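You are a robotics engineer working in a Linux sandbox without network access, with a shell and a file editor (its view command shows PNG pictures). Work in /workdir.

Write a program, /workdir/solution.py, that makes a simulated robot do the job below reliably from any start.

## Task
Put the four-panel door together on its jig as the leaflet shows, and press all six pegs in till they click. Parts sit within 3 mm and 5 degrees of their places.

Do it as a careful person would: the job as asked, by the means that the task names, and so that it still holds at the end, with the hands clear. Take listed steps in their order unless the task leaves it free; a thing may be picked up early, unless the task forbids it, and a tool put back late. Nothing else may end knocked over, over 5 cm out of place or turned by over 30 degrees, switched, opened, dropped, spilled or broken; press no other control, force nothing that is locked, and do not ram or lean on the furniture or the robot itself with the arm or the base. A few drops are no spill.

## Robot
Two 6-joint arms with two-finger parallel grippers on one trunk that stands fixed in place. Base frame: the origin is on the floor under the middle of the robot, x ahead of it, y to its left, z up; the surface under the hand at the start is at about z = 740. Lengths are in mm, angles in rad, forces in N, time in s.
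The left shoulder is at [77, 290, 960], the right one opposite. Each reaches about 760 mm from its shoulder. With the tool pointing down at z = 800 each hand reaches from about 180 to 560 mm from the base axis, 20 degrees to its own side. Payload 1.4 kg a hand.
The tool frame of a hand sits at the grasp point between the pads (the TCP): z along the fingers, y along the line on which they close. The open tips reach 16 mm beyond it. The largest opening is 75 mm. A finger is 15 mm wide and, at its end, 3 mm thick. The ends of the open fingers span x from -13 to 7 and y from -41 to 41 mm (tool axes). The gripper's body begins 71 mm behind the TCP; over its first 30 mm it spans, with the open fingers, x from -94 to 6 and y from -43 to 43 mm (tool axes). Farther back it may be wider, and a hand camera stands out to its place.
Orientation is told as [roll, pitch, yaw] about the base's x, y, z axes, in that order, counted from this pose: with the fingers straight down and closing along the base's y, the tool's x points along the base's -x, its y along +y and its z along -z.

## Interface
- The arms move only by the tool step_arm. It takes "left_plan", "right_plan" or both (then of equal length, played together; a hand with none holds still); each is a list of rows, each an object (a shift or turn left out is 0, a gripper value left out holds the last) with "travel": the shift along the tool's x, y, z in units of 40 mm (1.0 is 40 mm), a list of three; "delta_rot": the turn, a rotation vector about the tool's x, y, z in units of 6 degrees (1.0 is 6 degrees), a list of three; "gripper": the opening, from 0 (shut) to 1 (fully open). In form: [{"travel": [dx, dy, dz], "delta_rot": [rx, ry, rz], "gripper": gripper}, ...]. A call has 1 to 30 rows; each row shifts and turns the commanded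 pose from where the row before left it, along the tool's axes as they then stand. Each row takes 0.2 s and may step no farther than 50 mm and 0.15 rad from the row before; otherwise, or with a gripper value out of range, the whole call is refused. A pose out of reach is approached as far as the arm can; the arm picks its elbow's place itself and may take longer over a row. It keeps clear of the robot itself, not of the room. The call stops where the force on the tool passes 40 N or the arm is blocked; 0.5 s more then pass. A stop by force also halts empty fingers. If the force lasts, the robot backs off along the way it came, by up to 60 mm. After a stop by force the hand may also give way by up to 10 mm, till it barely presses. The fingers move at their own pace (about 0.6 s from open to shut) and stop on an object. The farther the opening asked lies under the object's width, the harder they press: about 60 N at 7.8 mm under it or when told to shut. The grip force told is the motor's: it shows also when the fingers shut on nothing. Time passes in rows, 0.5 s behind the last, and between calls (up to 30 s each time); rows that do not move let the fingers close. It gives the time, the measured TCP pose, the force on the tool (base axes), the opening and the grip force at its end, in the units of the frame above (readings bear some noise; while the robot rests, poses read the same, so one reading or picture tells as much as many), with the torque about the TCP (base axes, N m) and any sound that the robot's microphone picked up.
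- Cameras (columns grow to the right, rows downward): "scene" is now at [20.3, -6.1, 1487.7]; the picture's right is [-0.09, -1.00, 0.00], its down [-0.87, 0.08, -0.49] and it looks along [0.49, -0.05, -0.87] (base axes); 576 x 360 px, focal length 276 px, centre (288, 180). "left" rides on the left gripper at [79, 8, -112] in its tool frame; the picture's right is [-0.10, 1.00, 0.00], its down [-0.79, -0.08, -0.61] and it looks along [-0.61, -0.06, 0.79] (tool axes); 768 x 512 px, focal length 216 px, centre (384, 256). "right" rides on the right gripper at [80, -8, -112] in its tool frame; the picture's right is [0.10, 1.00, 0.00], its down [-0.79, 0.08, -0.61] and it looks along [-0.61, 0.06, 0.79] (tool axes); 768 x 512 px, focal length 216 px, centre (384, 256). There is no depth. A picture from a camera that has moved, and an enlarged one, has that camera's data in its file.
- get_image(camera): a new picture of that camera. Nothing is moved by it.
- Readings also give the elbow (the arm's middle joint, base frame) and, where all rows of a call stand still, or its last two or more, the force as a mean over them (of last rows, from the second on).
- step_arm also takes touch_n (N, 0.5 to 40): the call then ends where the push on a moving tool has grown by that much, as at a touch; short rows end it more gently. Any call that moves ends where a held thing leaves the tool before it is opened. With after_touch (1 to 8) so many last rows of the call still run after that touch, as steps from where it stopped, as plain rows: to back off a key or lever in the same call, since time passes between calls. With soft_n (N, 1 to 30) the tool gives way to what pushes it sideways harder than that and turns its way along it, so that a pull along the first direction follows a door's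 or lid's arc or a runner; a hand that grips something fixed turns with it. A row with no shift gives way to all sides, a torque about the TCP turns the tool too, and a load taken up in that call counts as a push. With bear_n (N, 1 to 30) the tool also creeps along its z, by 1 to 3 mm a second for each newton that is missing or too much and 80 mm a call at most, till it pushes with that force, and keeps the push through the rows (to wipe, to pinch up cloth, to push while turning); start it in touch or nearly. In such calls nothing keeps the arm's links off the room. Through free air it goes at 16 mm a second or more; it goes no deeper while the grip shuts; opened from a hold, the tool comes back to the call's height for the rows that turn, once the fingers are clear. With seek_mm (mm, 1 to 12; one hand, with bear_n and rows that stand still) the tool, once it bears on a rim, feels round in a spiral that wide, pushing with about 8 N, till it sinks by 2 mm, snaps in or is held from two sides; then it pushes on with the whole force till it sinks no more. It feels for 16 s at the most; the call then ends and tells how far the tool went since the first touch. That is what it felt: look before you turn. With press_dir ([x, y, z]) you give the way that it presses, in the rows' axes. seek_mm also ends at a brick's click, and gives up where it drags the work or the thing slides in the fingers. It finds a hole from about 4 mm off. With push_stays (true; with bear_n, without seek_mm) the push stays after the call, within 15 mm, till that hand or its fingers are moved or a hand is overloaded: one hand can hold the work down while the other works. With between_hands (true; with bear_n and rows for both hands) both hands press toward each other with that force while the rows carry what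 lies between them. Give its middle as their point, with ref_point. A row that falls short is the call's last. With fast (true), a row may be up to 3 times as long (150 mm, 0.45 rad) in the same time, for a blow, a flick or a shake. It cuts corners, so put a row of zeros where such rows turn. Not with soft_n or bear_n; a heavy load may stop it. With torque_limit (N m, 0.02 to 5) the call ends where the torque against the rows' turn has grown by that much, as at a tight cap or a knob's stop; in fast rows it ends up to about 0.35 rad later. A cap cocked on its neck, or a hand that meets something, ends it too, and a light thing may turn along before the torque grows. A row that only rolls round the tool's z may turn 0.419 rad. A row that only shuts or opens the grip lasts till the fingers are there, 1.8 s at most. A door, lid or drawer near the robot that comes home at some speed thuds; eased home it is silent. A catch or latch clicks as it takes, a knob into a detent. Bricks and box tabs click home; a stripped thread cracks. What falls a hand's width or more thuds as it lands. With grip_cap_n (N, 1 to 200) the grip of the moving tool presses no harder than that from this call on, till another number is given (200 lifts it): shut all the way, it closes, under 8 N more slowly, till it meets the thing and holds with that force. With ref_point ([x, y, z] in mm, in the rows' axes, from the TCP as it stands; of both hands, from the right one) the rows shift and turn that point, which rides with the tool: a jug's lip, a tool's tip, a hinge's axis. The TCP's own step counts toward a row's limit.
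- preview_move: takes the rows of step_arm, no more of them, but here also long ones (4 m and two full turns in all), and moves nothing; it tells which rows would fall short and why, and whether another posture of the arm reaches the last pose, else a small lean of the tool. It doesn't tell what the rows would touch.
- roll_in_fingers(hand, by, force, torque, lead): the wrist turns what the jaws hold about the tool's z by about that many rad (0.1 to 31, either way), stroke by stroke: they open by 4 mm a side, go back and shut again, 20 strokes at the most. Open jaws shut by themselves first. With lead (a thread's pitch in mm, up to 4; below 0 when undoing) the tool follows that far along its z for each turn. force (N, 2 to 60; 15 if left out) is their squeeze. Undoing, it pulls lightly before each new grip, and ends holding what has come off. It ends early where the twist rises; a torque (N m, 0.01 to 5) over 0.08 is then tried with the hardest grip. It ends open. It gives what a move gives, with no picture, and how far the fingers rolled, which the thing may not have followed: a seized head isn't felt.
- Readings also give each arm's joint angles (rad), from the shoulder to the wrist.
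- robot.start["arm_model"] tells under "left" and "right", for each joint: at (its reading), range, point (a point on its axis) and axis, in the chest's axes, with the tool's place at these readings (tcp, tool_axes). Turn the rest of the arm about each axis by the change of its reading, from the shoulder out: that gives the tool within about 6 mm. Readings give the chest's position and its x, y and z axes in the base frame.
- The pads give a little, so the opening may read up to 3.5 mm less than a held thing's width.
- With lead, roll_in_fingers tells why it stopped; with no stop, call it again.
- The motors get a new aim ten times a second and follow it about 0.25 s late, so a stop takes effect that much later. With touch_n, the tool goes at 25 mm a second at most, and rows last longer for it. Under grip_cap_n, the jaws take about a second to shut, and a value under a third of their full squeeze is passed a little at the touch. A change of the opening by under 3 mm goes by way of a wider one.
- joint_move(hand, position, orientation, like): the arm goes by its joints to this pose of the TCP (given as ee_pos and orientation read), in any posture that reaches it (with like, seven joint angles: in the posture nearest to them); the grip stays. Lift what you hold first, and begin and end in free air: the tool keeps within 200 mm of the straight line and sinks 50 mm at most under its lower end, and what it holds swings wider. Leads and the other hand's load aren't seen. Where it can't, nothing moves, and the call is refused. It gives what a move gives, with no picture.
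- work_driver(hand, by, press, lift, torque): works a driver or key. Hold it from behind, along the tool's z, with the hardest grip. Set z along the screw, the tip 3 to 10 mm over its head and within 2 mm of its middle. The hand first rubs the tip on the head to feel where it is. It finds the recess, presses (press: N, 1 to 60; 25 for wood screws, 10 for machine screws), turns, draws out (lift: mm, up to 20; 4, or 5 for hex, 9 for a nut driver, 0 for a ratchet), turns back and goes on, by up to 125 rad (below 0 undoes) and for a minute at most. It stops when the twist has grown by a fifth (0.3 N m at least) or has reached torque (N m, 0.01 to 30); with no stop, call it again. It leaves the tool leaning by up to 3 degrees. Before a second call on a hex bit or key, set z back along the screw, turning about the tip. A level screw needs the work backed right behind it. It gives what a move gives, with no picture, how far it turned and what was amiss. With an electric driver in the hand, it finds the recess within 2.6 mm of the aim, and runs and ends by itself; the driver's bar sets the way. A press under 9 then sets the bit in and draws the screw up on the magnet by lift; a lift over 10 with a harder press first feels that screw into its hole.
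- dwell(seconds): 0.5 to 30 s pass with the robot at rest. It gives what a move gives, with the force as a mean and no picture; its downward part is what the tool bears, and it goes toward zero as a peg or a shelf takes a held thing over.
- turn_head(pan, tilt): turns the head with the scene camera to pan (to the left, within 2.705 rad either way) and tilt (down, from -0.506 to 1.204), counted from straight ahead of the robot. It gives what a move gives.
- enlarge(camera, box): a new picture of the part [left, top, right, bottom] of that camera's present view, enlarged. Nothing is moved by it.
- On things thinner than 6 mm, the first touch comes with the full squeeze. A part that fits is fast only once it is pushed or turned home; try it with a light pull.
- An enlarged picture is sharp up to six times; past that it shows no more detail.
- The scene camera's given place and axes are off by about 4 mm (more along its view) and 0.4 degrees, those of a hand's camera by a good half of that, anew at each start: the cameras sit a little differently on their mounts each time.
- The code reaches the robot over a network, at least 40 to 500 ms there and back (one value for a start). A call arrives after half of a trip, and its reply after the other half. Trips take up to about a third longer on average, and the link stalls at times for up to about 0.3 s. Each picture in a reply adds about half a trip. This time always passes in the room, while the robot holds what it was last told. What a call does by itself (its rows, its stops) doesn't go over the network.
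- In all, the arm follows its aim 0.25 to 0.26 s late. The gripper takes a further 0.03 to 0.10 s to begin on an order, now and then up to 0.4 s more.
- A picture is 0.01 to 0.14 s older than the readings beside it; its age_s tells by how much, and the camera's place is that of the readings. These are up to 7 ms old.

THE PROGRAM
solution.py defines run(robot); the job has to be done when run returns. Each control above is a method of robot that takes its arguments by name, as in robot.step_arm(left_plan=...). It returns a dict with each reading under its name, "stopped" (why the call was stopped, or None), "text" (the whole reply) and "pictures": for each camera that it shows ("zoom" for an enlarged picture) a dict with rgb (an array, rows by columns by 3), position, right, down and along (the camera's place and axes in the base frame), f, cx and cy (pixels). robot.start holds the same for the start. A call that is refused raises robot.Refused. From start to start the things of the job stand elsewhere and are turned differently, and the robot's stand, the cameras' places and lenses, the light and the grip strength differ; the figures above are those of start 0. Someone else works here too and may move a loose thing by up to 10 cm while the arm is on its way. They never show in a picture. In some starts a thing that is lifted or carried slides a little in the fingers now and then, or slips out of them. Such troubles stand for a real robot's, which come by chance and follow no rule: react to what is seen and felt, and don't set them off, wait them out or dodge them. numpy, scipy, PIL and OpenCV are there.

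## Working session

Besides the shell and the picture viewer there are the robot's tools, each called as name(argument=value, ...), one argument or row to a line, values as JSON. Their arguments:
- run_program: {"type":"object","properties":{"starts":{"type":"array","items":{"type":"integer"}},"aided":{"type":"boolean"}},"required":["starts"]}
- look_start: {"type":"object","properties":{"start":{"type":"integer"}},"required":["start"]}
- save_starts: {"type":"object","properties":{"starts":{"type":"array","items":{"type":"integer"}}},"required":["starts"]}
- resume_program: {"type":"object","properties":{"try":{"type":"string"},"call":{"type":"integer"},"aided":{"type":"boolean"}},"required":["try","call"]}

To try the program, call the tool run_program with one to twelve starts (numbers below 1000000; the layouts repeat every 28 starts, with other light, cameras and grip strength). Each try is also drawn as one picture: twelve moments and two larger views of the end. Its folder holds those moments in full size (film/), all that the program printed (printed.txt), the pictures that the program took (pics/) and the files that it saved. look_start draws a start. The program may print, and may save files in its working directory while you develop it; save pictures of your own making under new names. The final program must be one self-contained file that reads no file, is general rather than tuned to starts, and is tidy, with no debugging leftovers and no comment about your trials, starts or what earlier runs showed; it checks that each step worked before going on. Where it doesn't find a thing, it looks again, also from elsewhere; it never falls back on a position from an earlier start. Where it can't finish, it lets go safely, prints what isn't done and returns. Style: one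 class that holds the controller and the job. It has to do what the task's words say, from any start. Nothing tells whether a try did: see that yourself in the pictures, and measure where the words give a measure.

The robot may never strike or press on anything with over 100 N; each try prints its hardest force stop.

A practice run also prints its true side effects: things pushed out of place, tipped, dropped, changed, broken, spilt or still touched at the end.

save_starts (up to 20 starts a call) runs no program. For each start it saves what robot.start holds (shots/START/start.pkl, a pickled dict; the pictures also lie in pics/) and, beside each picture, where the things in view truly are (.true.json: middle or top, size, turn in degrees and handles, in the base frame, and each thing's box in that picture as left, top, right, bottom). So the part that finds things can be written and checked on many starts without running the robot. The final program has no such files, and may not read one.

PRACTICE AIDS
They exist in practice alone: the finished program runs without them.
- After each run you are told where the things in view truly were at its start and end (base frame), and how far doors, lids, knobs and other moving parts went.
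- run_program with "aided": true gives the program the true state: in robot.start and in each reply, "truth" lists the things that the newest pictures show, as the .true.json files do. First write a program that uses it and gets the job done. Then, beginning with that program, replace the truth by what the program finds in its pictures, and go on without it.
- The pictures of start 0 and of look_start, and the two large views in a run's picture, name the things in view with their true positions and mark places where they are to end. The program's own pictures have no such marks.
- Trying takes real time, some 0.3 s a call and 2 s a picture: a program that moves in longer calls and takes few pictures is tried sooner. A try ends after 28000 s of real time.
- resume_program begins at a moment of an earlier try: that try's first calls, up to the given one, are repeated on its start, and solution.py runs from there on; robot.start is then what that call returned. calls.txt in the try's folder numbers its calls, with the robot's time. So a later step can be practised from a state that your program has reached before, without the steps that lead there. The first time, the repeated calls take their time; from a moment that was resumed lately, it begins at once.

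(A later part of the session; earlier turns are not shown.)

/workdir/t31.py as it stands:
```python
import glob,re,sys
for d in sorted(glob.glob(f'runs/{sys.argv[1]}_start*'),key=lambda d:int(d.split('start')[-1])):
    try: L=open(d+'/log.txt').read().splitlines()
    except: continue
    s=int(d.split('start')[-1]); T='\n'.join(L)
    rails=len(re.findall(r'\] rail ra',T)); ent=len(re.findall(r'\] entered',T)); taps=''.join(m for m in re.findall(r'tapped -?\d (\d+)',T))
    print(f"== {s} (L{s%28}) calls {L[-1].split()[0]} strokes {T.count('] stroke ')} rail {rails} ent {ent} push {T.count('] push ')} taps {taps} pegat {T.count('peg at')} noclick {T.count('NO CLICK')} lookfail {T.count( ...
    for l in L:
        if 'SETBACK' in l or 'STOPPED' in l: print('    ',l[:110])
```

```bash
cd /workdir; cp solution.py good_046_dev.py; rm -rf src_046; cp -r src src_046; python3 t31.py 046; cat src/80_pegs.py; grep -n "lost\|SETBACK\|=====" runs/046_start1037/log.txt | cut -c1-200 | head -50
```

```text
== 1036 (L0) calls [559] strokes 7 rail 3 ent 7 push 10 taps 00 pegat 6 noclick 0 lookfail 0 slid 0
== 1037 (L1) calls [735] strokes 8 rail 3 ent 6 push 8 taps 0120 pegat 5 noclick 0 lookfail 2 slid 0
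     [393] STOPPED stopped in row 10 (right hand): the held thing left the tool; the commanded pose is now the meas
     [393] SETBACK the panel slipped out of the right hand
     [612] STOPPED stopped in row 1 (right hand): the held thing left the tool; the commanded pose is now the measu
     [612] SETBACK the peg slipped out of the right hand
     [623] SETBACK no peg can be brought to the hole
     [631] SETBACK no peg can be brought to the hole
     [639] SETBACK no peg can be brought to the hole
     [647] SETBACK no peg can be brought to the hole
     [655] SETBACK no peg can be brought to the hole
     [663] SETBACK no peg can be brought to the hole
     [671] SETBACK no peg can be brought to the hole
     [679] SETBACK no peg can be brought to the hole
     [687] SETBACK no peg can be brought to the hole
     [695] SETBACK no peg can be brought to the hole
     [703] SETBACK no peg can be brought to the hole
     [711] SETBACK no peg can be brought to the hole
     [719] SETBACK no peg can be brought to the hole
     [727] SETBACK no peg can be brought to the hole
     [735] SETBACK no peg can be brought to the hole
== 1039 (L3) calls [691] strokes 12 rail 3 ent 6 push 9 taps 010 pegat 7 noclick 0 lookfail 0 slid 0
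== 1041 (L5) calls [563] strokes 6 rail 3 ent 6 push 10 taps 000 pegat 6 noclick 0 lookfail 0 slid 0
== 1043 (L7) calls [588] strokes 8 rail 3 ent 6 push 15 taps 00 pegat 6 noclick 0 lookfail 1 slid 0
== 1047 (L11) calls [838] strokes 18 rail 3 ent 6 push 11 taps 0100 pegat 6 noclick 0 lookfail 0 slid 0
     [148] SETBACK the panel isn't where it was
== 1049 (L13) calls [742] strokes 16 rail 3 ent 6 push 10 taps 010 pegat 6 noclick 0 lookfail 5 slid 0
     [138] STOPPED stopped in row 8 (right hand): the held thing left the tool; the commanded pose is now the measu
     [138] SETBACK the panel slipped out of the right hand
     [608] STOPPED stopped in row 3 (right hand): the arm was blocked; the commanded pose is now the measured one
== 1050 (L14) calls [687] strokes 4 rail 3 ent 6 push 15 taps 010 pegat 6 noclick 0 lookfail 0 slid 0
     [245] SETBACK the panel isn't where it was
== 1053 (L17) calls [606] strokes 5 rail 4 ent 6 push 11 taps 010 pegat 6 noclick 0 lookfail 0 slid 2
== 1055 (L19) calls [614] strokes 6 rail 3 ent 10 push 10 taps 010 pegat 6 noclick 0 lookfail 0 slid 0
     [299] SETBACK the muntin doesn't go in between the rails
== 1057 (L21) calls [521] strokes 0 rail 3 ent 8 push 9 taps 01200 pegat 8 noclick 0 lookfail 0 slid 0
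== 1063 (L27) calls [801] strokes 9 rail 3 ent 6 push 13 taps 000 pegat 9 noclick 0 lookfail 1 slid 1
     [97] STOPPED stopped in row 10 (left hand): the held thing left the tool; the commanded pose is now the measur
     [97] SETBACK the rail slipped out of the left hand
     [246] STOPPED stopped in row 9 (left hand): the held thing left the tool; the commanded pose is now the measur
     [246] SETBACK the stile slipped out of the left hand
     [420] SETBACK the fingers missed the panel
     [437] SETBACK the fingers missed the panel
     [454] SETBACK the fingers missed the panel

    # ---------------------------------------------------------------- pegs

    def peg_stances(self, arm, point, peg):
        """For each tilt of the fingers, the least cost of holding the peg at a point, and the heading for it."""
        headings = np.arctan2(*(point - arm.base)[1::-1]) + np.arange(-1, 1.1, .25)
        poses = np.array([flat(*point, yaw) @ peg_grasp(tilt) for tilt in PEG_TILTS for yaw in headings])
        room = np.minimum(self.room(arm, poses), self.room(arm, flat(0, 0, 22) @ poses))
        gap = self.clearance(poses, 22, peg)
        cost = np.where((room > .04) & (gap > 1), .15 / np.clip(room, .01, .3) + 2 / np.clip(gap, 1, 6), np.inf)
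        cost = cost.reshape(len(PEG_TILTS), -1) + (headings - headings.mean()) ** 2
        return cost.min(1), headings[cost.argmin(1)]

    def peg_route(self, mouth):
        """The best arm, peg and grasp for a hole, with the headings at the peg and at the hole."""
        routes = []
        begun = [peg for peg in self.loose("peg") if np.linalg.norm(peg.pose[:2, 3] - mouth[:2]) < 8]
        for arm in self.arms.values():
            there, leave = self.peg_stances(arm, mouth - (0, 0, HOLE_DEPTH), begun[0] if begun else None)
            for peg in begun or self.loose("peg"):
                here, take = self.peg_stances(arm, peg.pose[:3, 3], peg)
                cost = here + there + 4 * (PEG_TILTS - .25) ** 2 + .2 * arm.parked - arm.side * peg.pose[0, 3] / 1000
                k = cost.argmin()
                routes.append((cost[k], arm, peg, peg_grasp(PEG_TILTS[k]), take[k], leave[k]))
        if not routes or not np.isfinite(min(r[0] for r in routes)):
            raise Setback("no peg can be brought to the hole")
        return min(routes, key=lambda r: r[0])[1:]

    def draw_peg(self, arm, peg, grasp, heading):
        """Grip a standing peg and draw it out, unless the squeeze has made it click."""
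        def goal():
            return peg.pose @ flat(0, 0, 0, heading - yaw_of(peg.pose)) @ grasp

        self.use(arm)
        self.travel(arm, self.above(arm, goal(), 50), grip=22)
        self.sight(arm, peg)
        self.glide(arm, self.above(arm, goal(), 18))
        self.sight(arm, peg, around=apply(peg.pose, (0, 0, 22)))
        self.glide(arm, goal(), stride=6)
        self.settle(arm, goal(), 1.8, 6)
        self.clicked = False
        self.set_grip(arm, 0, grip_cap_n=45)
        tool = self.look(arm)
        if tool is None or not 4 < arm.width < 9:
            raise Setback("the fingers missed the peg")
        arm.held, arm.grasp, arm.origin = peg, inv(tool) @ goal() @ inv(grasp), peg.pose
        arm.grasp[1, 3] -= apply(arm.grasp, (0, 0, PEG_LENGTH - 4))[1]
        peg.rides, peg.fallen = True, False
        self.trace("peg grasp", inv(arm.grasp)[:3, 3] - grasp[:3, 3], arm.width)
        if not self.clicked:
            self.glide(arm, self.above(arm, moved(tool, 12 * arm.origin[:3, 2]), 10), stride=4, free=False)

    def mouth(self, hole):
        """The middle of a hole's rim."""
        if hole[1] > 0:
            return apply(self.jig.pose, (*hole[1:], DOOR_TOP))
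        return apply(self.stile().pose, (17 - HOLE_INSET, hole[2], THICK))

    def sink_peg(self, arm, hole, heading):
        """Feel the held peg into a hole and press it down till it clicks."""
        peg = arm.held

        def goal(x, y, z):
            return flat(*self.mouth(hole), heading) @ flat(x, y, z) @ inv(arm.grasp)

        def depth():
            self.look(arm, learn=False)
            self.trace("peg at", peg.pose[:3, 3] - self.mouth(hole), arm.force, self.stile())
            return self.mouth(hole)[2] - peg.pose[2, 3]

        self.use(arm)
        self.travel(arm, goal(0, 0, 20))
        self.sight(arm, peg, around=self.mouth(hole) + (0, 0, 22), zoom=4)
        self.trace("peg grasp", arm.grasp[:3, 3], arm.grasp[:3, 2], arm.width)
        for x, y in ((-.8, 0), (-2, 0), (0, 0), (-3.5, 0), (-5, 0), (-1, 2), (-1, -2), (2, 0)):
            self.glide(arm, goal(x, y, 5), stride=5, free=False)
            self.look(arm, [self.stile()] * (hole[1] < 0), around=self.mouth(hole))
            self.settle(arm, goal(x, y, 4), 1, 2)
            self.glide(arm, goal(x, y, -HOLE_DEPTH), stride=2.5, free=False)
            if depth() > 5:
                for force in (8, 12, 16, 20, 24):
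                    if self.clicked or self.press(arm, force)["stopped"]:
                        break
                    self.trace("pressed", force, arm.force)
                if self.clicked or depth() > 8:
                    return
        raise Setback("the peg doesn't find its hole")

    def set_peg(self, hole):
        """Bring a peg to a hole and press it till it clicks. One that stays silent, or pops, is gripped anew."""
        for _ in range(4):
            arm = next((arm for arm in self.arms.values() if arm.held), None)
            if arm is None:
                arm, peg, grasp, take, arm.heading = self.peg_route(self.mouth(hole))
                self.trace("peg route", arm.name, peg.pose[:3, 3], grasp[:3, 2], take, arm.heading)
                self.draw_peg(arm, peg, grasp, take)
            peg = arm.held
            if not self.clicked or np.linalg.norm(peg.pose[:2, 3] - self.mouth(hole)[:2]) > 8:
                self.clicked = False
                self.sink_peg(arm, hole, arm.heading)
            self.play(arm, [arm.read])
            self.set_grip(arm, 18)
            x, y, z = self.mouth(hole) - (0, 0, HOLE_DEPTH)
            peg.pose, peg.rides, arm.held = flat(x, y, z if self.clicked else max(z, peg.pose[2, 3])), False, None
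            self.glide(arm, self.above(arm, self.tool(arm), 25), stride=6, free=False)
            if self.clicked:
                peg.placed = hole
                return
            self.trace("NO CLICK")
        raise Setback("the peg doesn't click")
22:[29] ===== rail
43:[71] ===== rail
64:[112] ===== rail
85:[150] ===== panel
103:[175] ===== panel
121:[200] ===== muntin
139:[224] ===== muntin
194:[321] ===== panel
212:[349] ===== panel
237:[393] lost pa(-250.0 -158.0 26.0 | 0.1 0.4 -179.2)
238:[393] SETBACK the panel slipped out of the right hand
257:[428] ===== stile
289:[470] ===== ('peg', 9.3, 112.0)
304:[497] ===== ('peg', 9.3, 0)
318:[520] ===== ('peg', 9.3, -112.0)
333:[547] ===== ('peg', -120.7, 112.0)
348:[573] ===== ('peg', -120.7, 0)
363:[596] ===== ('peg', -120.7, -112.0)
370:[612] lost pe(-148.4 -193.8 29.1 | 0.0 -0.8 11.2)
371:[612] SETBACK the peg slipped out of the right hand
372:[623] SETBACK no peg can be brought to the hole
373:[631] SETBACK no peg can be brought to the hole
374:[639] SETBACK no peg can be brought to the hole
375:[647] SETBACK no peg can be brought to the hole
376:[655] SETBACK no peg can be brought to the hole
377:[663] SETBACK no peg can be brought to the hole
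378:[671] SETBACK no peg can be brought to the hole
379:[679] SETBACK no peg can be brought to the hole
380:[687] SETBACK no peg can be brought to the hole
381:[695] SETBACK no peg can be brought to the hole
382:[703] SETBACK no peg can be brought to the hole
383:[711] SETBACK no peg can be brought to the hole
384:[719] SETBACK no peg can be brought to the hole
385:[727] SETBACK no peg can be brought to the hole
386:[735] SETBACK no peg can be brought to the hole
```

View /workdir/runs/046_start1037/film.png

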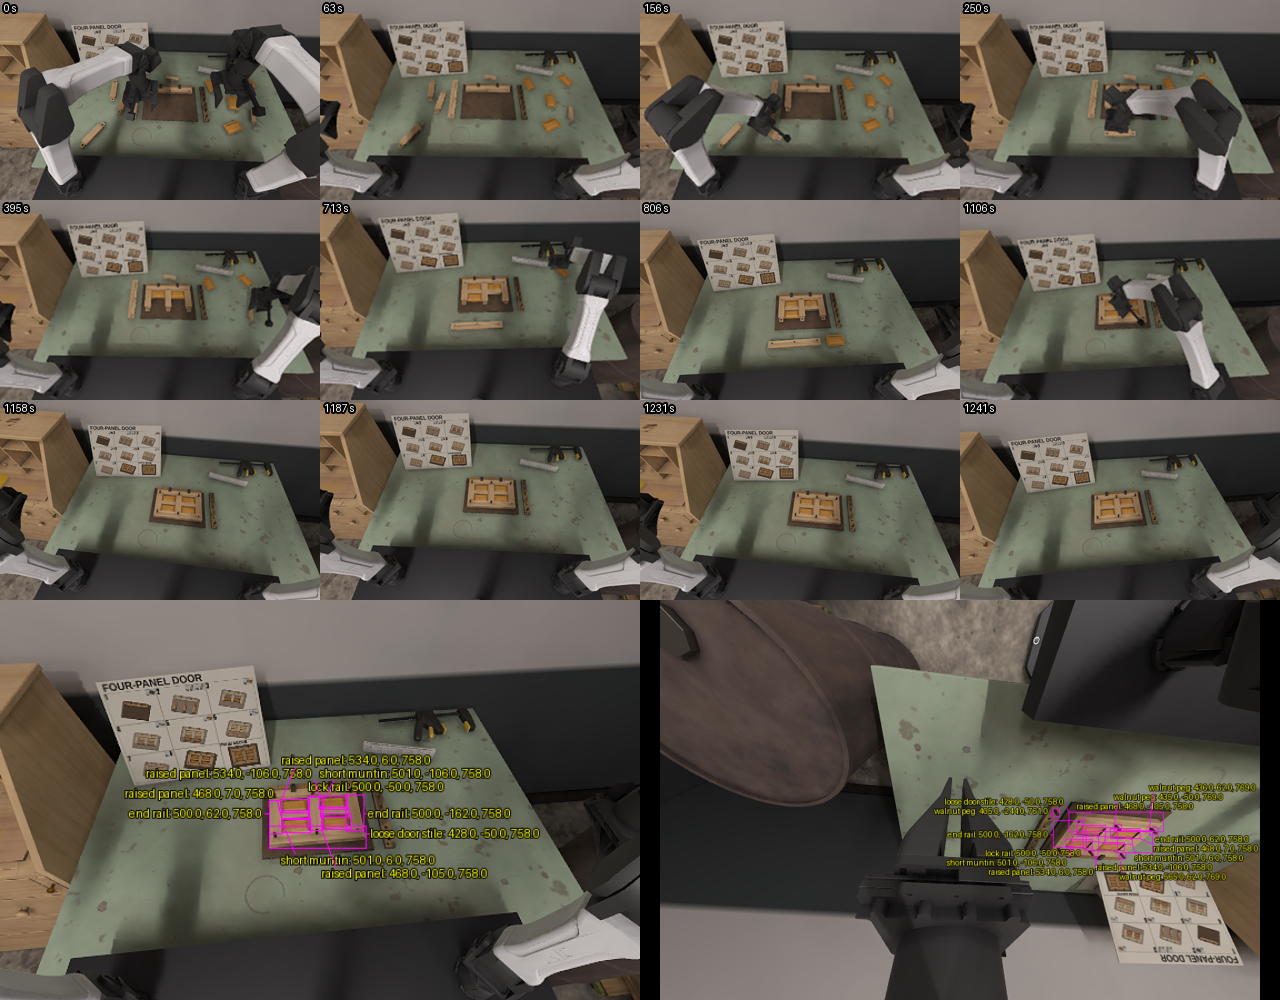

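```bash
cd /workdir && sed -n 360,372p runs/046_start1037/log.txt | cut -c1-260; cat src/20_vision.py src/50_look.py
```

```text
[593] pressed 8 [ 0.7  1.3 10.1]
[596] checkpoint 17 t=1109
[596] cpu 150 wall 1737
[596] ===== ('peg', -120.7, -112.0)
[596] peg route right [ 402.1 -237.8  744. ] [ 0.2  0.  -1. ] 0.1800128282325891 0.36767542996010016
[598] look right ok [0.1 0.3 0.4] [0.1 0.1 0.1] ji:255/323 ra:59/59 pe:30/39 pe:41/41 pe:47/47 ra:25/25 pa:31/44 pa:10/10 mu:23/23 ra:20/20 pa:37/41 mu:29/41 st:146/166 pa:16/18
[601] look right ok [ 0.3 -0.1 -0.1] [-0.1  0.   0.1] ji:206/296 ra:114/114 pe:41/41 pe:93/94 ra:27/34 pa:34/46 pa:14/14 mu:11/12 ra:18/18 pa:41/44 mu:29/41 st:182/217 pa:70/80
[610] look right ok [ 0.3 -0.1  0.2] [ 0.1 -0.  -0.1] ji:170/215 ra:36/36 pe:38/39 pe:16/16 ra:18/18 pa:33/44 pa:9/10 mu:17/17 ra:17/17 pa:42/44 mu:29/40 st:140/165 pa:43/46
[610] peg grasp [ 1.6 -0.   0.1] 6.9
[612] STOPPED stopped in row 1 (right hand): the held thing left the tool; the commanded pose is now the measured one
[612] lost pe(-148.4 -193.8 29.1 | 0.0 -0.8 11.2)
[612] SETBACK the peg slipped out of the right hand
[623] SETBACK no peg can be brought to the hole

    # ---------------------------------------------------------------- fitting pictures

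    @staticmethod
    def camera_pose(picture):
        T = np.eye(4)
        T[:3, :3] = Rotation.from_matrix(
            np.stack([picture[k] for k in ("right", "down", "along")], 1)).as_matrix()
        T[:3, 3] = picture["position"]
        return T

    @staticmethod
    def project(picture, camera, points):
        p = (np.asarray(points, float) - camera[:3, 3]) @ camera[:3, :3]
        return p[..., :2] / np.maximum(p[..., 2:], 1) * picture["f"] + (picture["cx"], picture["cy"])

    @staticmethod
    def rays(picture, camera, pixels):
        d = (np.asarray(pixels, float) - (picture["cx"], picture["cy"])) / picture["f"]
        return np.concatenate([d, np.ones_like(d[..., :1])], -1) @ camera[:3, :3].T

    @staticmethod
    def sample(image, pixels):
        """Image values at pixel positions of any array shape."""
        at = (np.asarray(pixels) - .5).astype(np.float32).reshape(-1, 2)
        grid = np.resize(at, (len(at) // 1024 + 1, 1024, 2))
        out = cv2.remap(image, grid, None, cv2.INTER_LINEAR, borderMode=cv2.BORDER_REPLICATE)
        return out.reshape(-1, *image.shape[2:])[:len(at)].reshape(*np.shape(pixels)[:-1], *image.shape[2:])

    @staticmethod
    def chroma(rgb):
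        log = np.log(np.maximum(rgb, 0) + 2)
        return np.stack([log[..., 0] - log[..., 1], log[..., 2] - log[..., 1], log[..., 1]], -1)

    @staticmethod
    def mismatch(colour, material):
        """Squared distance of a chroma from a material's."""
        return (((colour[..., :2] - COLOUR[material, :2]) / SPREAD[material]) ** 2).sum(-1)

    def colour_cast(self, rgb):
        """Channel gains that bring the table, the largest greenish area, to its own colour."""
        colour = self.chroma(cv2.blur(rgb, (5, 5)).astype(np.float32))[::3, ::3].reshape(-1, 3)
        colour = colour[(colour[:, 2] > 4.0) & (colour[:, 2] < 5.45)]
        green = colour[(colour[:, 0] + .6 * colour[:, 1] < -.09) & (colour[:, 0] < .06)]
        a, b = np.median(green[:, :2], 0) - COLOUR[TABLE, :2] if len(green) > 100 else (0, 0)
        return np.exp([-a, 0, -b]).astype(np.float32)

    @staticmethod
    def cast(origin, directions, things):
        """Depth, material, face normal and owner of what each ray meets first."""
        with np.errstate(divide="ignore", invalid="ignore"):
            depth = np.where(directions[:, 2] < 0, (TABLE_Z - origin[2]) / directions[:, 2], 1e5)
            material, owner = np.full(len(depth), TABLE), np.full(len(depth), -1)
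            normal = np.tile([0., 0, 1], (len(depth), 1))
            along = unit(directions)
            for index, thing in enumerate(things):
                form = SHAPES[thing.kind]
                corners = apply(thing.pose, form.corners) - origin
                middle = corners.mean(0)
                size = ((corners - middle) ** 2).sum(1).max()
                near = np.flatnonzero(middle @ middle - (along @ middle) ** 2 < size)
                for plane, stuff in zip(form.planes @ inv(thing.pose), form.materials):
                    rate = directions[near] @ plane[:, :3].T
                    t = -(plane[:, :3] @ origin + plane[:, 3]) / rate
                    entries = np.where(rate < 0, t, -np.inf)
                    enter, leave = entries.max(1), np.where(rate >= 0, t, np.inf).min(1)
                    hit = (enter < leave) & (enter > 0) & (enter < depth[near])
                    at = near[hit]
                    depth[at], material[at], owner[at] = enter[hit], stuff, index
                    normal[at] = unit(plane[entries[hit].argmax(1), :3])
        return depth, material, normal, owner

    @staticmethod
    def peg_outline(peg, eye):
        """Points and directions along both sides of a peg and round its ends."""
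        axis, rows = peg.pose[:3, 2], []
        sides = [(h, a) for h in np.arange(4, PEG_LENGTH - 3, 1.3) for a in (0, np.pi)]
        ends = [(h, sign * a) for h, sign in ((PEG_ROUND, -1), (PEG_LENGTH - PEG_ROUND, 1)) for a in np.linspace(.5, 2.64, 11)]
        for height, angle in sides + ends:
            view = unit(peg.pose[:3, 3] + axis * height - eye)
            side = unit(np.cross(axis, view))
            out = side * np.cos(angle) + np.cross(view, side) * np.sin(angle)
            rim = unit(out - axis * (out @ axis)) * (PEG_RADIUS - PEG_ROUND) + out * PEG_ROUND
            rows.append(np.r_[peg.pose[:3, 3] + axis * height + rim, np.cross(view, out)])
        return np.array(rows)

    def expected_edges(self, picture, camera, things, tracked):
        """The edge points of the tracked things that should show, and what lies on either side."""
        eye, rows = camera[:3, 3], [np.zeros((0, 8))]
        for index, thing in enumerate(things):
            if not any(thing is t for t in tracked):
                continue
            form, R = SHAPES[thing.kind], thing.pose[:3, :3]
            if thing.kind == "peg":
                outline = self.peg_outline(thing, eye)
                rows.append(np.c_[outline, np.tile([index, PEG], (len(outline), 1))])
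                continue
            view = apply(inv(thing.pose), eye) - form.edges[:, :3]
            facing = ((view * form.edges[:, 6:9]).sum(1) > 0) | ((view * form.edges[:, 9:]).sum(1) > 0)
            for part, inner in ((form.edges[facing], -1), (form.rims, HOLE)):
                rows.append(np.c_[apply(thing.pose, part[:, :3]), part[:, 3:6] @ R.T,
                                  np.tile([index, inner], (len(part), 1))])
        rows = np.vstack(rows)
        pixel = self.project(picture, camera, rows[:, :3])
        depth = (rows[:, :3] - eye) @ camera[:3, 2]
        size = np.array(picture["rgb"].shape[1::-1])
        keep = (depth > 30) & (pixel > 5).all(1) & (pixel < size - 5).all(1)
        rows, pixel, depth = rows[keep], pixel[keep], depth[keep]
        point, owner, inner = rows[:, :3], rows[:, 6].astype(int), rows[:, 7].astype(int)
        along = self.project(picture, camera, point + .1 * rows[:, 3:6]) - pixel
        across = unit(along)[:, ::-1] * (1, -1)
        step = (.5 * picture["f"] / depth)[:, None] * across
        hits = [self.cast(eye, self.rays(picture, camera, pixel + s * step), things) for s in (-1, 1)]
        (d0, m0, n0, o0), (d1, m1, n1, o1) = hits
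        own0, own1 = (o0 == owner) & (abs(d0 - depth) < 4), (o1 == owner) & (abs(d1 - depth) < 4)
        shows = (own0 | own1) & (np.minimum(d0, d1) > depth - 3)
        shows = np.where(inner == PEG, np.minimum(d0, d1) > depth - 4.5, shows)
        m0, m1 = np.where(inner == PEG, PEG, m0), np.where(inner == HOLE, HOLE, m1)
        m0, m1 = np.where(inner == HOLE, WOOD, m0), np.where((inner == HOLE) & ~own0, WOOD, m1)
        slope = n1[:, 2] - n0[:, 2]
        keep = shows & (m0 != GRIPPER) & (m1 != GRIPPER) & ((m0 != m1) | (abs(slope) > .5))
        keep &= (np.linalg.norm(along, axis=1) * depth / picture["f"] > .03) & (np.maximum(d0, d1) < 3e3)
        keep &= (m0 != m1) | (m0 == WOOD) | (m0 == ORANGE) | (m0 == RACK)
        step_up = COLOUR[m1, 2] - COLOUR[m0, 2] + .45 * slope
        return SimpleNamespace(point=point[keep], pixel=pixel[keep], across=across[keep], owner=owner[keep],
                               before=m0[keep], after=m1[keep], step=step_up[keep])

    def match_edges(self, picture, edges, reach):
        """Offset of each expected edge along its normal, and the trust in it."""
        pitch = max(1.0, reach / 10)
        image = cv2.GaussianBlur(picture["image"], (0, 0), .7 * pitch)
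        offsets = np.arange(-round(reach / pitch) - 4, round(reach / pitch) + 5) * pitch
        line = edges.pixel[:, None] + offsets[None, :, None] * edges.across[:, None]
        aside = edges.across[:, None, ::-1] * (1, -1) * 1.3 * pitch
        profile = sum(self.sample(image, line + k * aside) for k in (-1, 0, 1)) / 3
        opponent = profile @ np.array([[.33, 2.5, 0], [.34, -2.5, -1.5], [.33, 0, 1.5]], np.float32)
        slope = np.linalg.norm(opponent[:, 4:-2] - opponent[:, 2:-4], axis=-1)
        left, peak, right = slope[:, :-2], slope[:, 1:-1], slope[:, 2:]
        before = self.chroma(profile[:, :-8] + profile[:, 1:-7] + profile[:, 2:-6])
        after = self.chroma(profile[:, 6:-2] + profile[:, 7:-1] + profile[:, 8:])
        crease = (edges.before == edges.after)[:, None]
        rise = after[..., 2] - before[..., 2]
        cost = self.mismatch(before, edges.before[:, None]) + self.mismatch(after, edges.after[:, None])
        shade = ((rise - edges.step[:, None]) / .35) ** 2
        cost += 20 * (crease & (rise * np.sign(edges.step[:, None]) < .07))
        contrast = peak / (profile[:, 4:-4].mean(-1) + 15)
        score = 2 * np.log(contrast + 1e-3) - (cost + shade) / 2 - 1.5 * (offsets[4:-4] / reach) ** 2
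        score[(peak < left) | (peak < right)] = -1e3
        best = np.arange(len(score)), score.argmax(1)
        bend = np.minimum(left[best] + right[best] - 2 * peak[best], -1e-3)
        offset = offsets[4:-4][best[1]] + pitch * np.clip((left[best] - right[best]) / (2 * bend), -.5, .5)
        trust = np.clip(contrast[best] / .15 - .25, 0, 1) * np.clip((16 - cost[best] - np.minimum(shade[best], 4)) / 8, 0, 1)
        return offset, trust * (score[best] > -100) * np.where(crease[:, 0], .5, 1)

    def likeness(self, picture, blur):
        """One map for each material: how much each pixel looks like it."""
        colour = self.chroma(cv2.GaussianBlur(picture["image"], (0, 0), 1.0))
        maps = np.stack([np.exp(-self.mismatch(colour, m) / 2 - ((colour[..., 2] - 4.9 - COLOUR[m, 2]) / .45) ** 2 / 2)
                         / SPREAD[m].prod() for m in range(len(COLOUR))], -1)
        maps[..., HOLE] = 0
        maps[..., WOOD] += maps[..., FENCE]
        maps[..., FENCE] = 0
        maps /= maps.sum(-1, keepdims=True) + .5
        maps[..., FENCE] = maps[..., WOOD]
        return cv2.GaussianBlur(maps.astype(np.float32), (0, 0), blur)

    def aim_roughly(self, picture, camera, things, tracked, pivot, span):
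        """Turn the camera about the pivot, up to span rad, till the outlines fall into place."""
        edges = self.expected_edges(picture, camera, things, tracked)
        pick = np.flatnonzero((edges.before != edges.after) & (edges.after != HOLE))
        if len(pick) < 20:
            return camera
        pick = pick[::len(pick) // 300 + 1]
        point, across = edges.point[pick], edges.across[pick]
        for width, blur in ((span, 2.5), (span / 4, 1.5)):
            maps = self.likeness(picture, blur)
            height, length = maps.shape[:2]
            steps = np.linspace(-width, width, 15)
            turns = np.array(list(itertools.product(steps, steps, steps[1::2])))
            local = np.einsum("kji,nj->kni", Rotation.from_rotvec(turns).as_matrix(), point - pivot) + pivot
            pixel, score = self.project(picture, camera, local), 0
            for side, own, other in ((-1, edges.before, edges.after), (1, edges.after, edges.before)):
                at = np.clip(pixel + side * 1.6 * blur * across, 0, (length - 1, height - 1)).astype(int)
                score += (maps[at[..., 1], at[..., 0], own[pick]] - maps[at[..., 1], at[..., 0], other[pick]]).mean(1)
            best = turns[np.argmax(score - .03 * ((turns / span) ** 2).sum(1))]
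            camera = pose(pivot, best) @ pose(-pivot) @ camera
        return camera

    def fit(self, pictures, camera, doubt, things, tracked, reaches=(12, 6, 3, 2)):
        """Refine the camera and the tracked things; each gets the share of its edges that was found.

        doubt is a square root of the camera's covariance (mm and rad, base axes). A thing's own doubt
        is in its own axes, or None where it is known. Things that ride on the hand follow the camera.
        """
        free = [t for t in tracked if t.doubt is not None]
        scale = block_diag(doubt, *[t.doubt for t in free])
        total, H = np.zeros(len(scale)), np.eye(len(scale))
        for reach in reaches:
            found = []
            for picture in pictures:
                edges = self.expected_edges(picture, camera, things, tracked)
                if len(edges.point):
                    span = reach * max(1, picture.get("zoom", 1) ** .7)
                    offset, edges.trust = self.match_edges(picture, edges, span)
                    edges.target = (edges.pixel * edges.across).sum(1) + offset
                    edges.local = np.array([apply(inv(t.pose), edges.point) for t in things])[
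                        edges.owner, np.arange(len(offset))]
                    edges.picture, edges.noise = picture, span / reach * .5
                    found.append(edges)
            if not found:
                break
            for tight in (.7, .5, .35, .3):
                H, g = np.eye(len(scale)), -total
                for edges in found:
                    J, edges.error = self.edge_errors(edges, camera, things, free)
                    weight = edges.trust / (1 + (edges.error / (2 * edges.noise * reach * tight)) ** 2) ** 2
                    J = J @ scale
                    H += J.T @ (J * weight[:, None]) / (2 * edges.noise) ** 2
                    g -= J.T @ (weight * edges.error) / (2 * edges.noise) ** 2
                step = np.linalg.solve(H, g)
                total, change = total + step, scale @ step
                shift = moved(camera, change[:6]) @ inv(camera)
                camera = shift @ camera
                for k, thing in enumerate(free, 1):
                    thing.pose = thing.pose @ pose(change[6 * k:6 * k + 3], change[6 * k + 3:6 * k + 6])
                for thing in things:
                    if thing.rides:
                        thing.pose = shift @ thing.pose
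        spread = np.sqrt(np.diag(scale @ np.linalg.solve(H, scale.T)))
        for k, thing in enumerate(free, 1):
            thing.spread = spread[6 * k:6 * k + 6]
        for index, thing in enumerate(things):
            good = [((abs(e.error) < 2.5 * e.noise) & (e.trust > .2))[(e.owner == index) & (e.before != e.after)]
                    for e in found]
            thing.shown, thing.found = sum(len(k) for k in good), sum(int(k.sum()) for k in good)
        return SimpleNamespace(camera=camera, spread=spread[:6], edges=found)

    def edge_errors(self, edges, camera, things, free):
        """Distances of the model's edge points from the picture's edges, and their derivatives."""
        poses = np.array([t.pose for t in things])[edges.owner]
        arm = np.einsum("nij,nj->ni", poses[:, :3, :3], edges.local) + poses[:, :3, 3] - camera[:3, 3]
        p = arm @ camera[:3, :3]
        lateral = (edges.across * p[:, :2]).sum(1) / p[:, 2]
        picture = edges.picture
        error = lateral * picture["f"] + edges.across @ (picture["cx"], picture["cy"]) - edges.target
        pull = (np.c_[edges.across, -lateral] * picture["f"] / p[:, 2:]) @ camera[:3, :3].T
        J = np.zeros((len(arm), 6 + 6 * len(free)))
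        still = ~np.array([t.rides for t in things])[edges.owner]
        J[:, :6] = -np.c_[pull, np.cross(arm, pull)] * still[:, None]
        for k, thing in enumerate(free, 1):
            own = edges.owner == next(i for i, t in enumerate(things) if t is thing)
            push = pull[own] @ thing.pose[:3, :3]
            J[own, 6 * k:6 * k + 6] = np.c_[push, np.cross(edges.local[own], push)]
        return J, error

    # ---------------------------------------------------------------- looking

    def picture(self, name, whole=None, camera=None, around=None, zoom=1):
        """A new picture, or an enlarged one of the part of a whole picture around a point."""
        if whole is None:
            picture = dict(self.robot.get_image(camera=name)["pictures"][name])
        else:
            size = np.array(whole["rgb"].shape[1::-1])
            corner = np.clip(self.project(whole, camera, around) - size / zoom / 2, 0, size - size / zoom)
            reply = self.robot.enlarge(camera=name, box=np.r_[corner, corner + size / zoom].tolist())
            picture = dict(reply["pictures"]["zoom"], zoom=zoom)
        picture["image"] = picture["rgb"].astype(np.float32) * self.gains[name]
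        return picture

    def eye_from_fingertips(self, arm):
        """Where the hand's camera sits on the tool, by how it sees the open fingertips; None if unclear."""
        picture = self.picture(arm.name, self.robot.start["pictures"][arm.name], arm.mount, (6, 0, 10), 4)
        ys, zs = np.arange(-11, 11, .15), np.arange(2, 30, .15)
        A, b = np.zeros((3, 3)), np.zeros(3)
        for side in (-1, 1):
            tip = np.array([6.2, side * (arm.width / 2 + 1.65), 15.3])
            grid = np.stack(np.broadcast_arrays(tip[0], tip[1] + ys[None], zs[:, None]), -1)
            patch = self.sample(picture["image"], self.project(picture, arm.mount, grid))
            patch = cv2.GaussianBlur(patch, (0, 0), 1.5).mean(-1)
            ground, finger = np.median(patch[-20:]), np.percentile(patch[:20], 8)
            labels = cv2.connectedComponents((patch < (ground + finger) / 2).astype(np.uint8))[1]
            if finger > .8 * ground or not labels[0].any():
                return None
            rows, columns = np.nonzero(labels == np.bincount(labels[0][labels[0] > 0]).argmax())
            end = rows > rows.max() - 12
            if not 120 < end.sum() < 360 or rows.max() > len(zs) - 20:
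                return None
            ray = unit((tip[0], tip[1] + ys[columns[end]].mean(), zs[np.sort(rows)[-8]]) - arm.mount[:3, 3])
            A += np.eye(3) - np.outer(ray, ray)
            b += tip - ray * (ray @ tip)
        eye = np.linalg.solve(A, b)
        return eye if np.linalg.norm(eye - arm.mount[:3, 3]) < 10 else None

    def calibrate(self, arm):
        """Place the hand's camera, from two views of the fingertips that agree."""
        eyes = []
        for k in range(8):
            self.travel(arm, pose((200 + 30 * (k % 2), -arm.side * (300 + 25 * k), 980)) @ DOWN, grip=75)
            eye = self.eye_from_fingertips(arm)
            if eye is not None:
                alike = [other for other in eyes if np.linalg.norm(other - eye) < .8]
                eyes.append(eye)
                if alike:
                    eyes = [eye, alike[0]]
                    break
        self.trace("eyes", k, np.array(eyes).reshape(-1, 3) - arm.mount[:3, 3])
        if eyes:
            arm.mount[:3, 3] = np.median(eyes, 0)
        self.park(arm)

    @staticmethod
    def hand(arm, tool, rides=True):
        """The fingers and the gripper's body, which hide part of every view."""
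        jaw = pose((0, arm.width / 2, 0))
        return [thing("finger", tool @ jaw, rides=rides), thing("palm", tool, rides=rides),
                thing("finger", tool @ np.diag([1.0, -1, 1, 1]) @ jaw, rides=rides)]

    @staticmethod
    def doubt_of(t):
        """How a thing that is looked for may have moved."""
        if t.kind == "peg":
            return ASKEW if t.fallen else PINCHED if t.rides else STANDS
        return HELD if t.rides else LEANS if t.fallen else SWINGS if t.kind == "rail" and t.placed else TOUCHED

    def look(self, arm, targets=(), around=None, zoom=3, learn=True):
        """Locate the hand, what it holds and the things near it. Returns the TCP's pose, or None."""
        error, covariance = self.hand_error(arm, arm.read)
        tool = moved(arm.read, error)
        lever = np.eye(6)
        lever[:3, 3:] = np.cross(tool[:3, :3] @ arm.mount[:3, 3], np.eye(3))
        doubt = lever @ np.linalg.cholesky(covariance + np.diag([1, 1, 1, .004, .004, .004]) ** 2)
        if arm.held:
            arm.held.pose = tool @ arm.grasp
        pictures = [self.picture(arm.name)]
        if around is not None:
            pictures.append(self.picture(arm.name, pictures[0], tool @ arm.mount, around, zoom))
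        near = [t for t in self.things if np.linalg.norm(t.pose[:2, 3] - tool[:2, 3]) < (420 if t.doubt is None else 300)]
        before = [(t.pose, t.doubt) for t in near]
        rough = np.sqrt(covariance.diagonal()[3:].max())
        for span in (0, .05) if rough < .015 else (.14 if rough > .03 else .05,):
            camera = tool @ arm.mount
            for t, (T, own) in zip(near, before):
                sought = any(t is k for k in targets) or t.rides and t.kind != "peg"
                t.pose, t.doubt = T, self.doubt_of(t) if sought else None if t.rides else own
            scene = near + self.hand(arm, tool)
            if span:
                camera = self.aim_roughly(pictures[0], camera, scene, [t for t in near if not t.rides], tool[:3, 3], span)
                for t in scene:
                    t.pose = camera @ inv(tool @ arm.mount) @ t.pose if t.rides else t.pose
            result = self.fit(pictures, camera, doubt * (2 if span else 1), scene, near,
                              (12, 8, 5, 3, 2) if span else (12, 6, 3, 2) if targets else (7, 4, 2))
            still = [t for t in near if not t.rides]
            sure = sum(t.found for t in still if t.found > .38 * t.shown)
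            worked = sure > max(40, .35 * sum(t.found if t.kind == "peg" else t.shown for t in still))
            if worked and all(self.seen(t) or t.shown < 20 for t in targets):
                break
        self.trace("look", arm, pictures, result, near, worked, twist(tool, result.camera @ inv(arm.mount)))
        for t, (T, own) in zip(near, before):
            wanted = t.rides or any(t is k for k in targets)
            wanted |= not t.placed and np.linalg.norm(T[:2, 3] - tool[:2, 3]) < 170
            t.pose, t.doubt = t.pose if worked and wanted and self.seen(t) else T, own
        if not worked:
            return None
        for peg in self.racked():
            socket = min(self.rack.pose @ SOCKETS, key=lambda T: np.linalg.norm(T[:3, 3] - peg.pose[:3, 3]))
            if not self.seen(peg) and np.linalg.norm(socket[:3, 3] - peg.pose[:3, 3]) > 3:
                peg.pose = socket
        tool = result.camera @ inv(arm.mount)
        if arm.held:
            arm.grasp = inv(tool) @ arm.held.pose if self.seen(arm.held) else arm.grasp
            arm.held.pose = tool @ arm.grasp
        if learn:
            self.learn(arm, tool)
        return tool

    @staticmethod
    def seen(t):
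        """Whether the last fit found a thing where it was looked for."""
        return t.found >= 10 and t.found > .5 * t.shown
```

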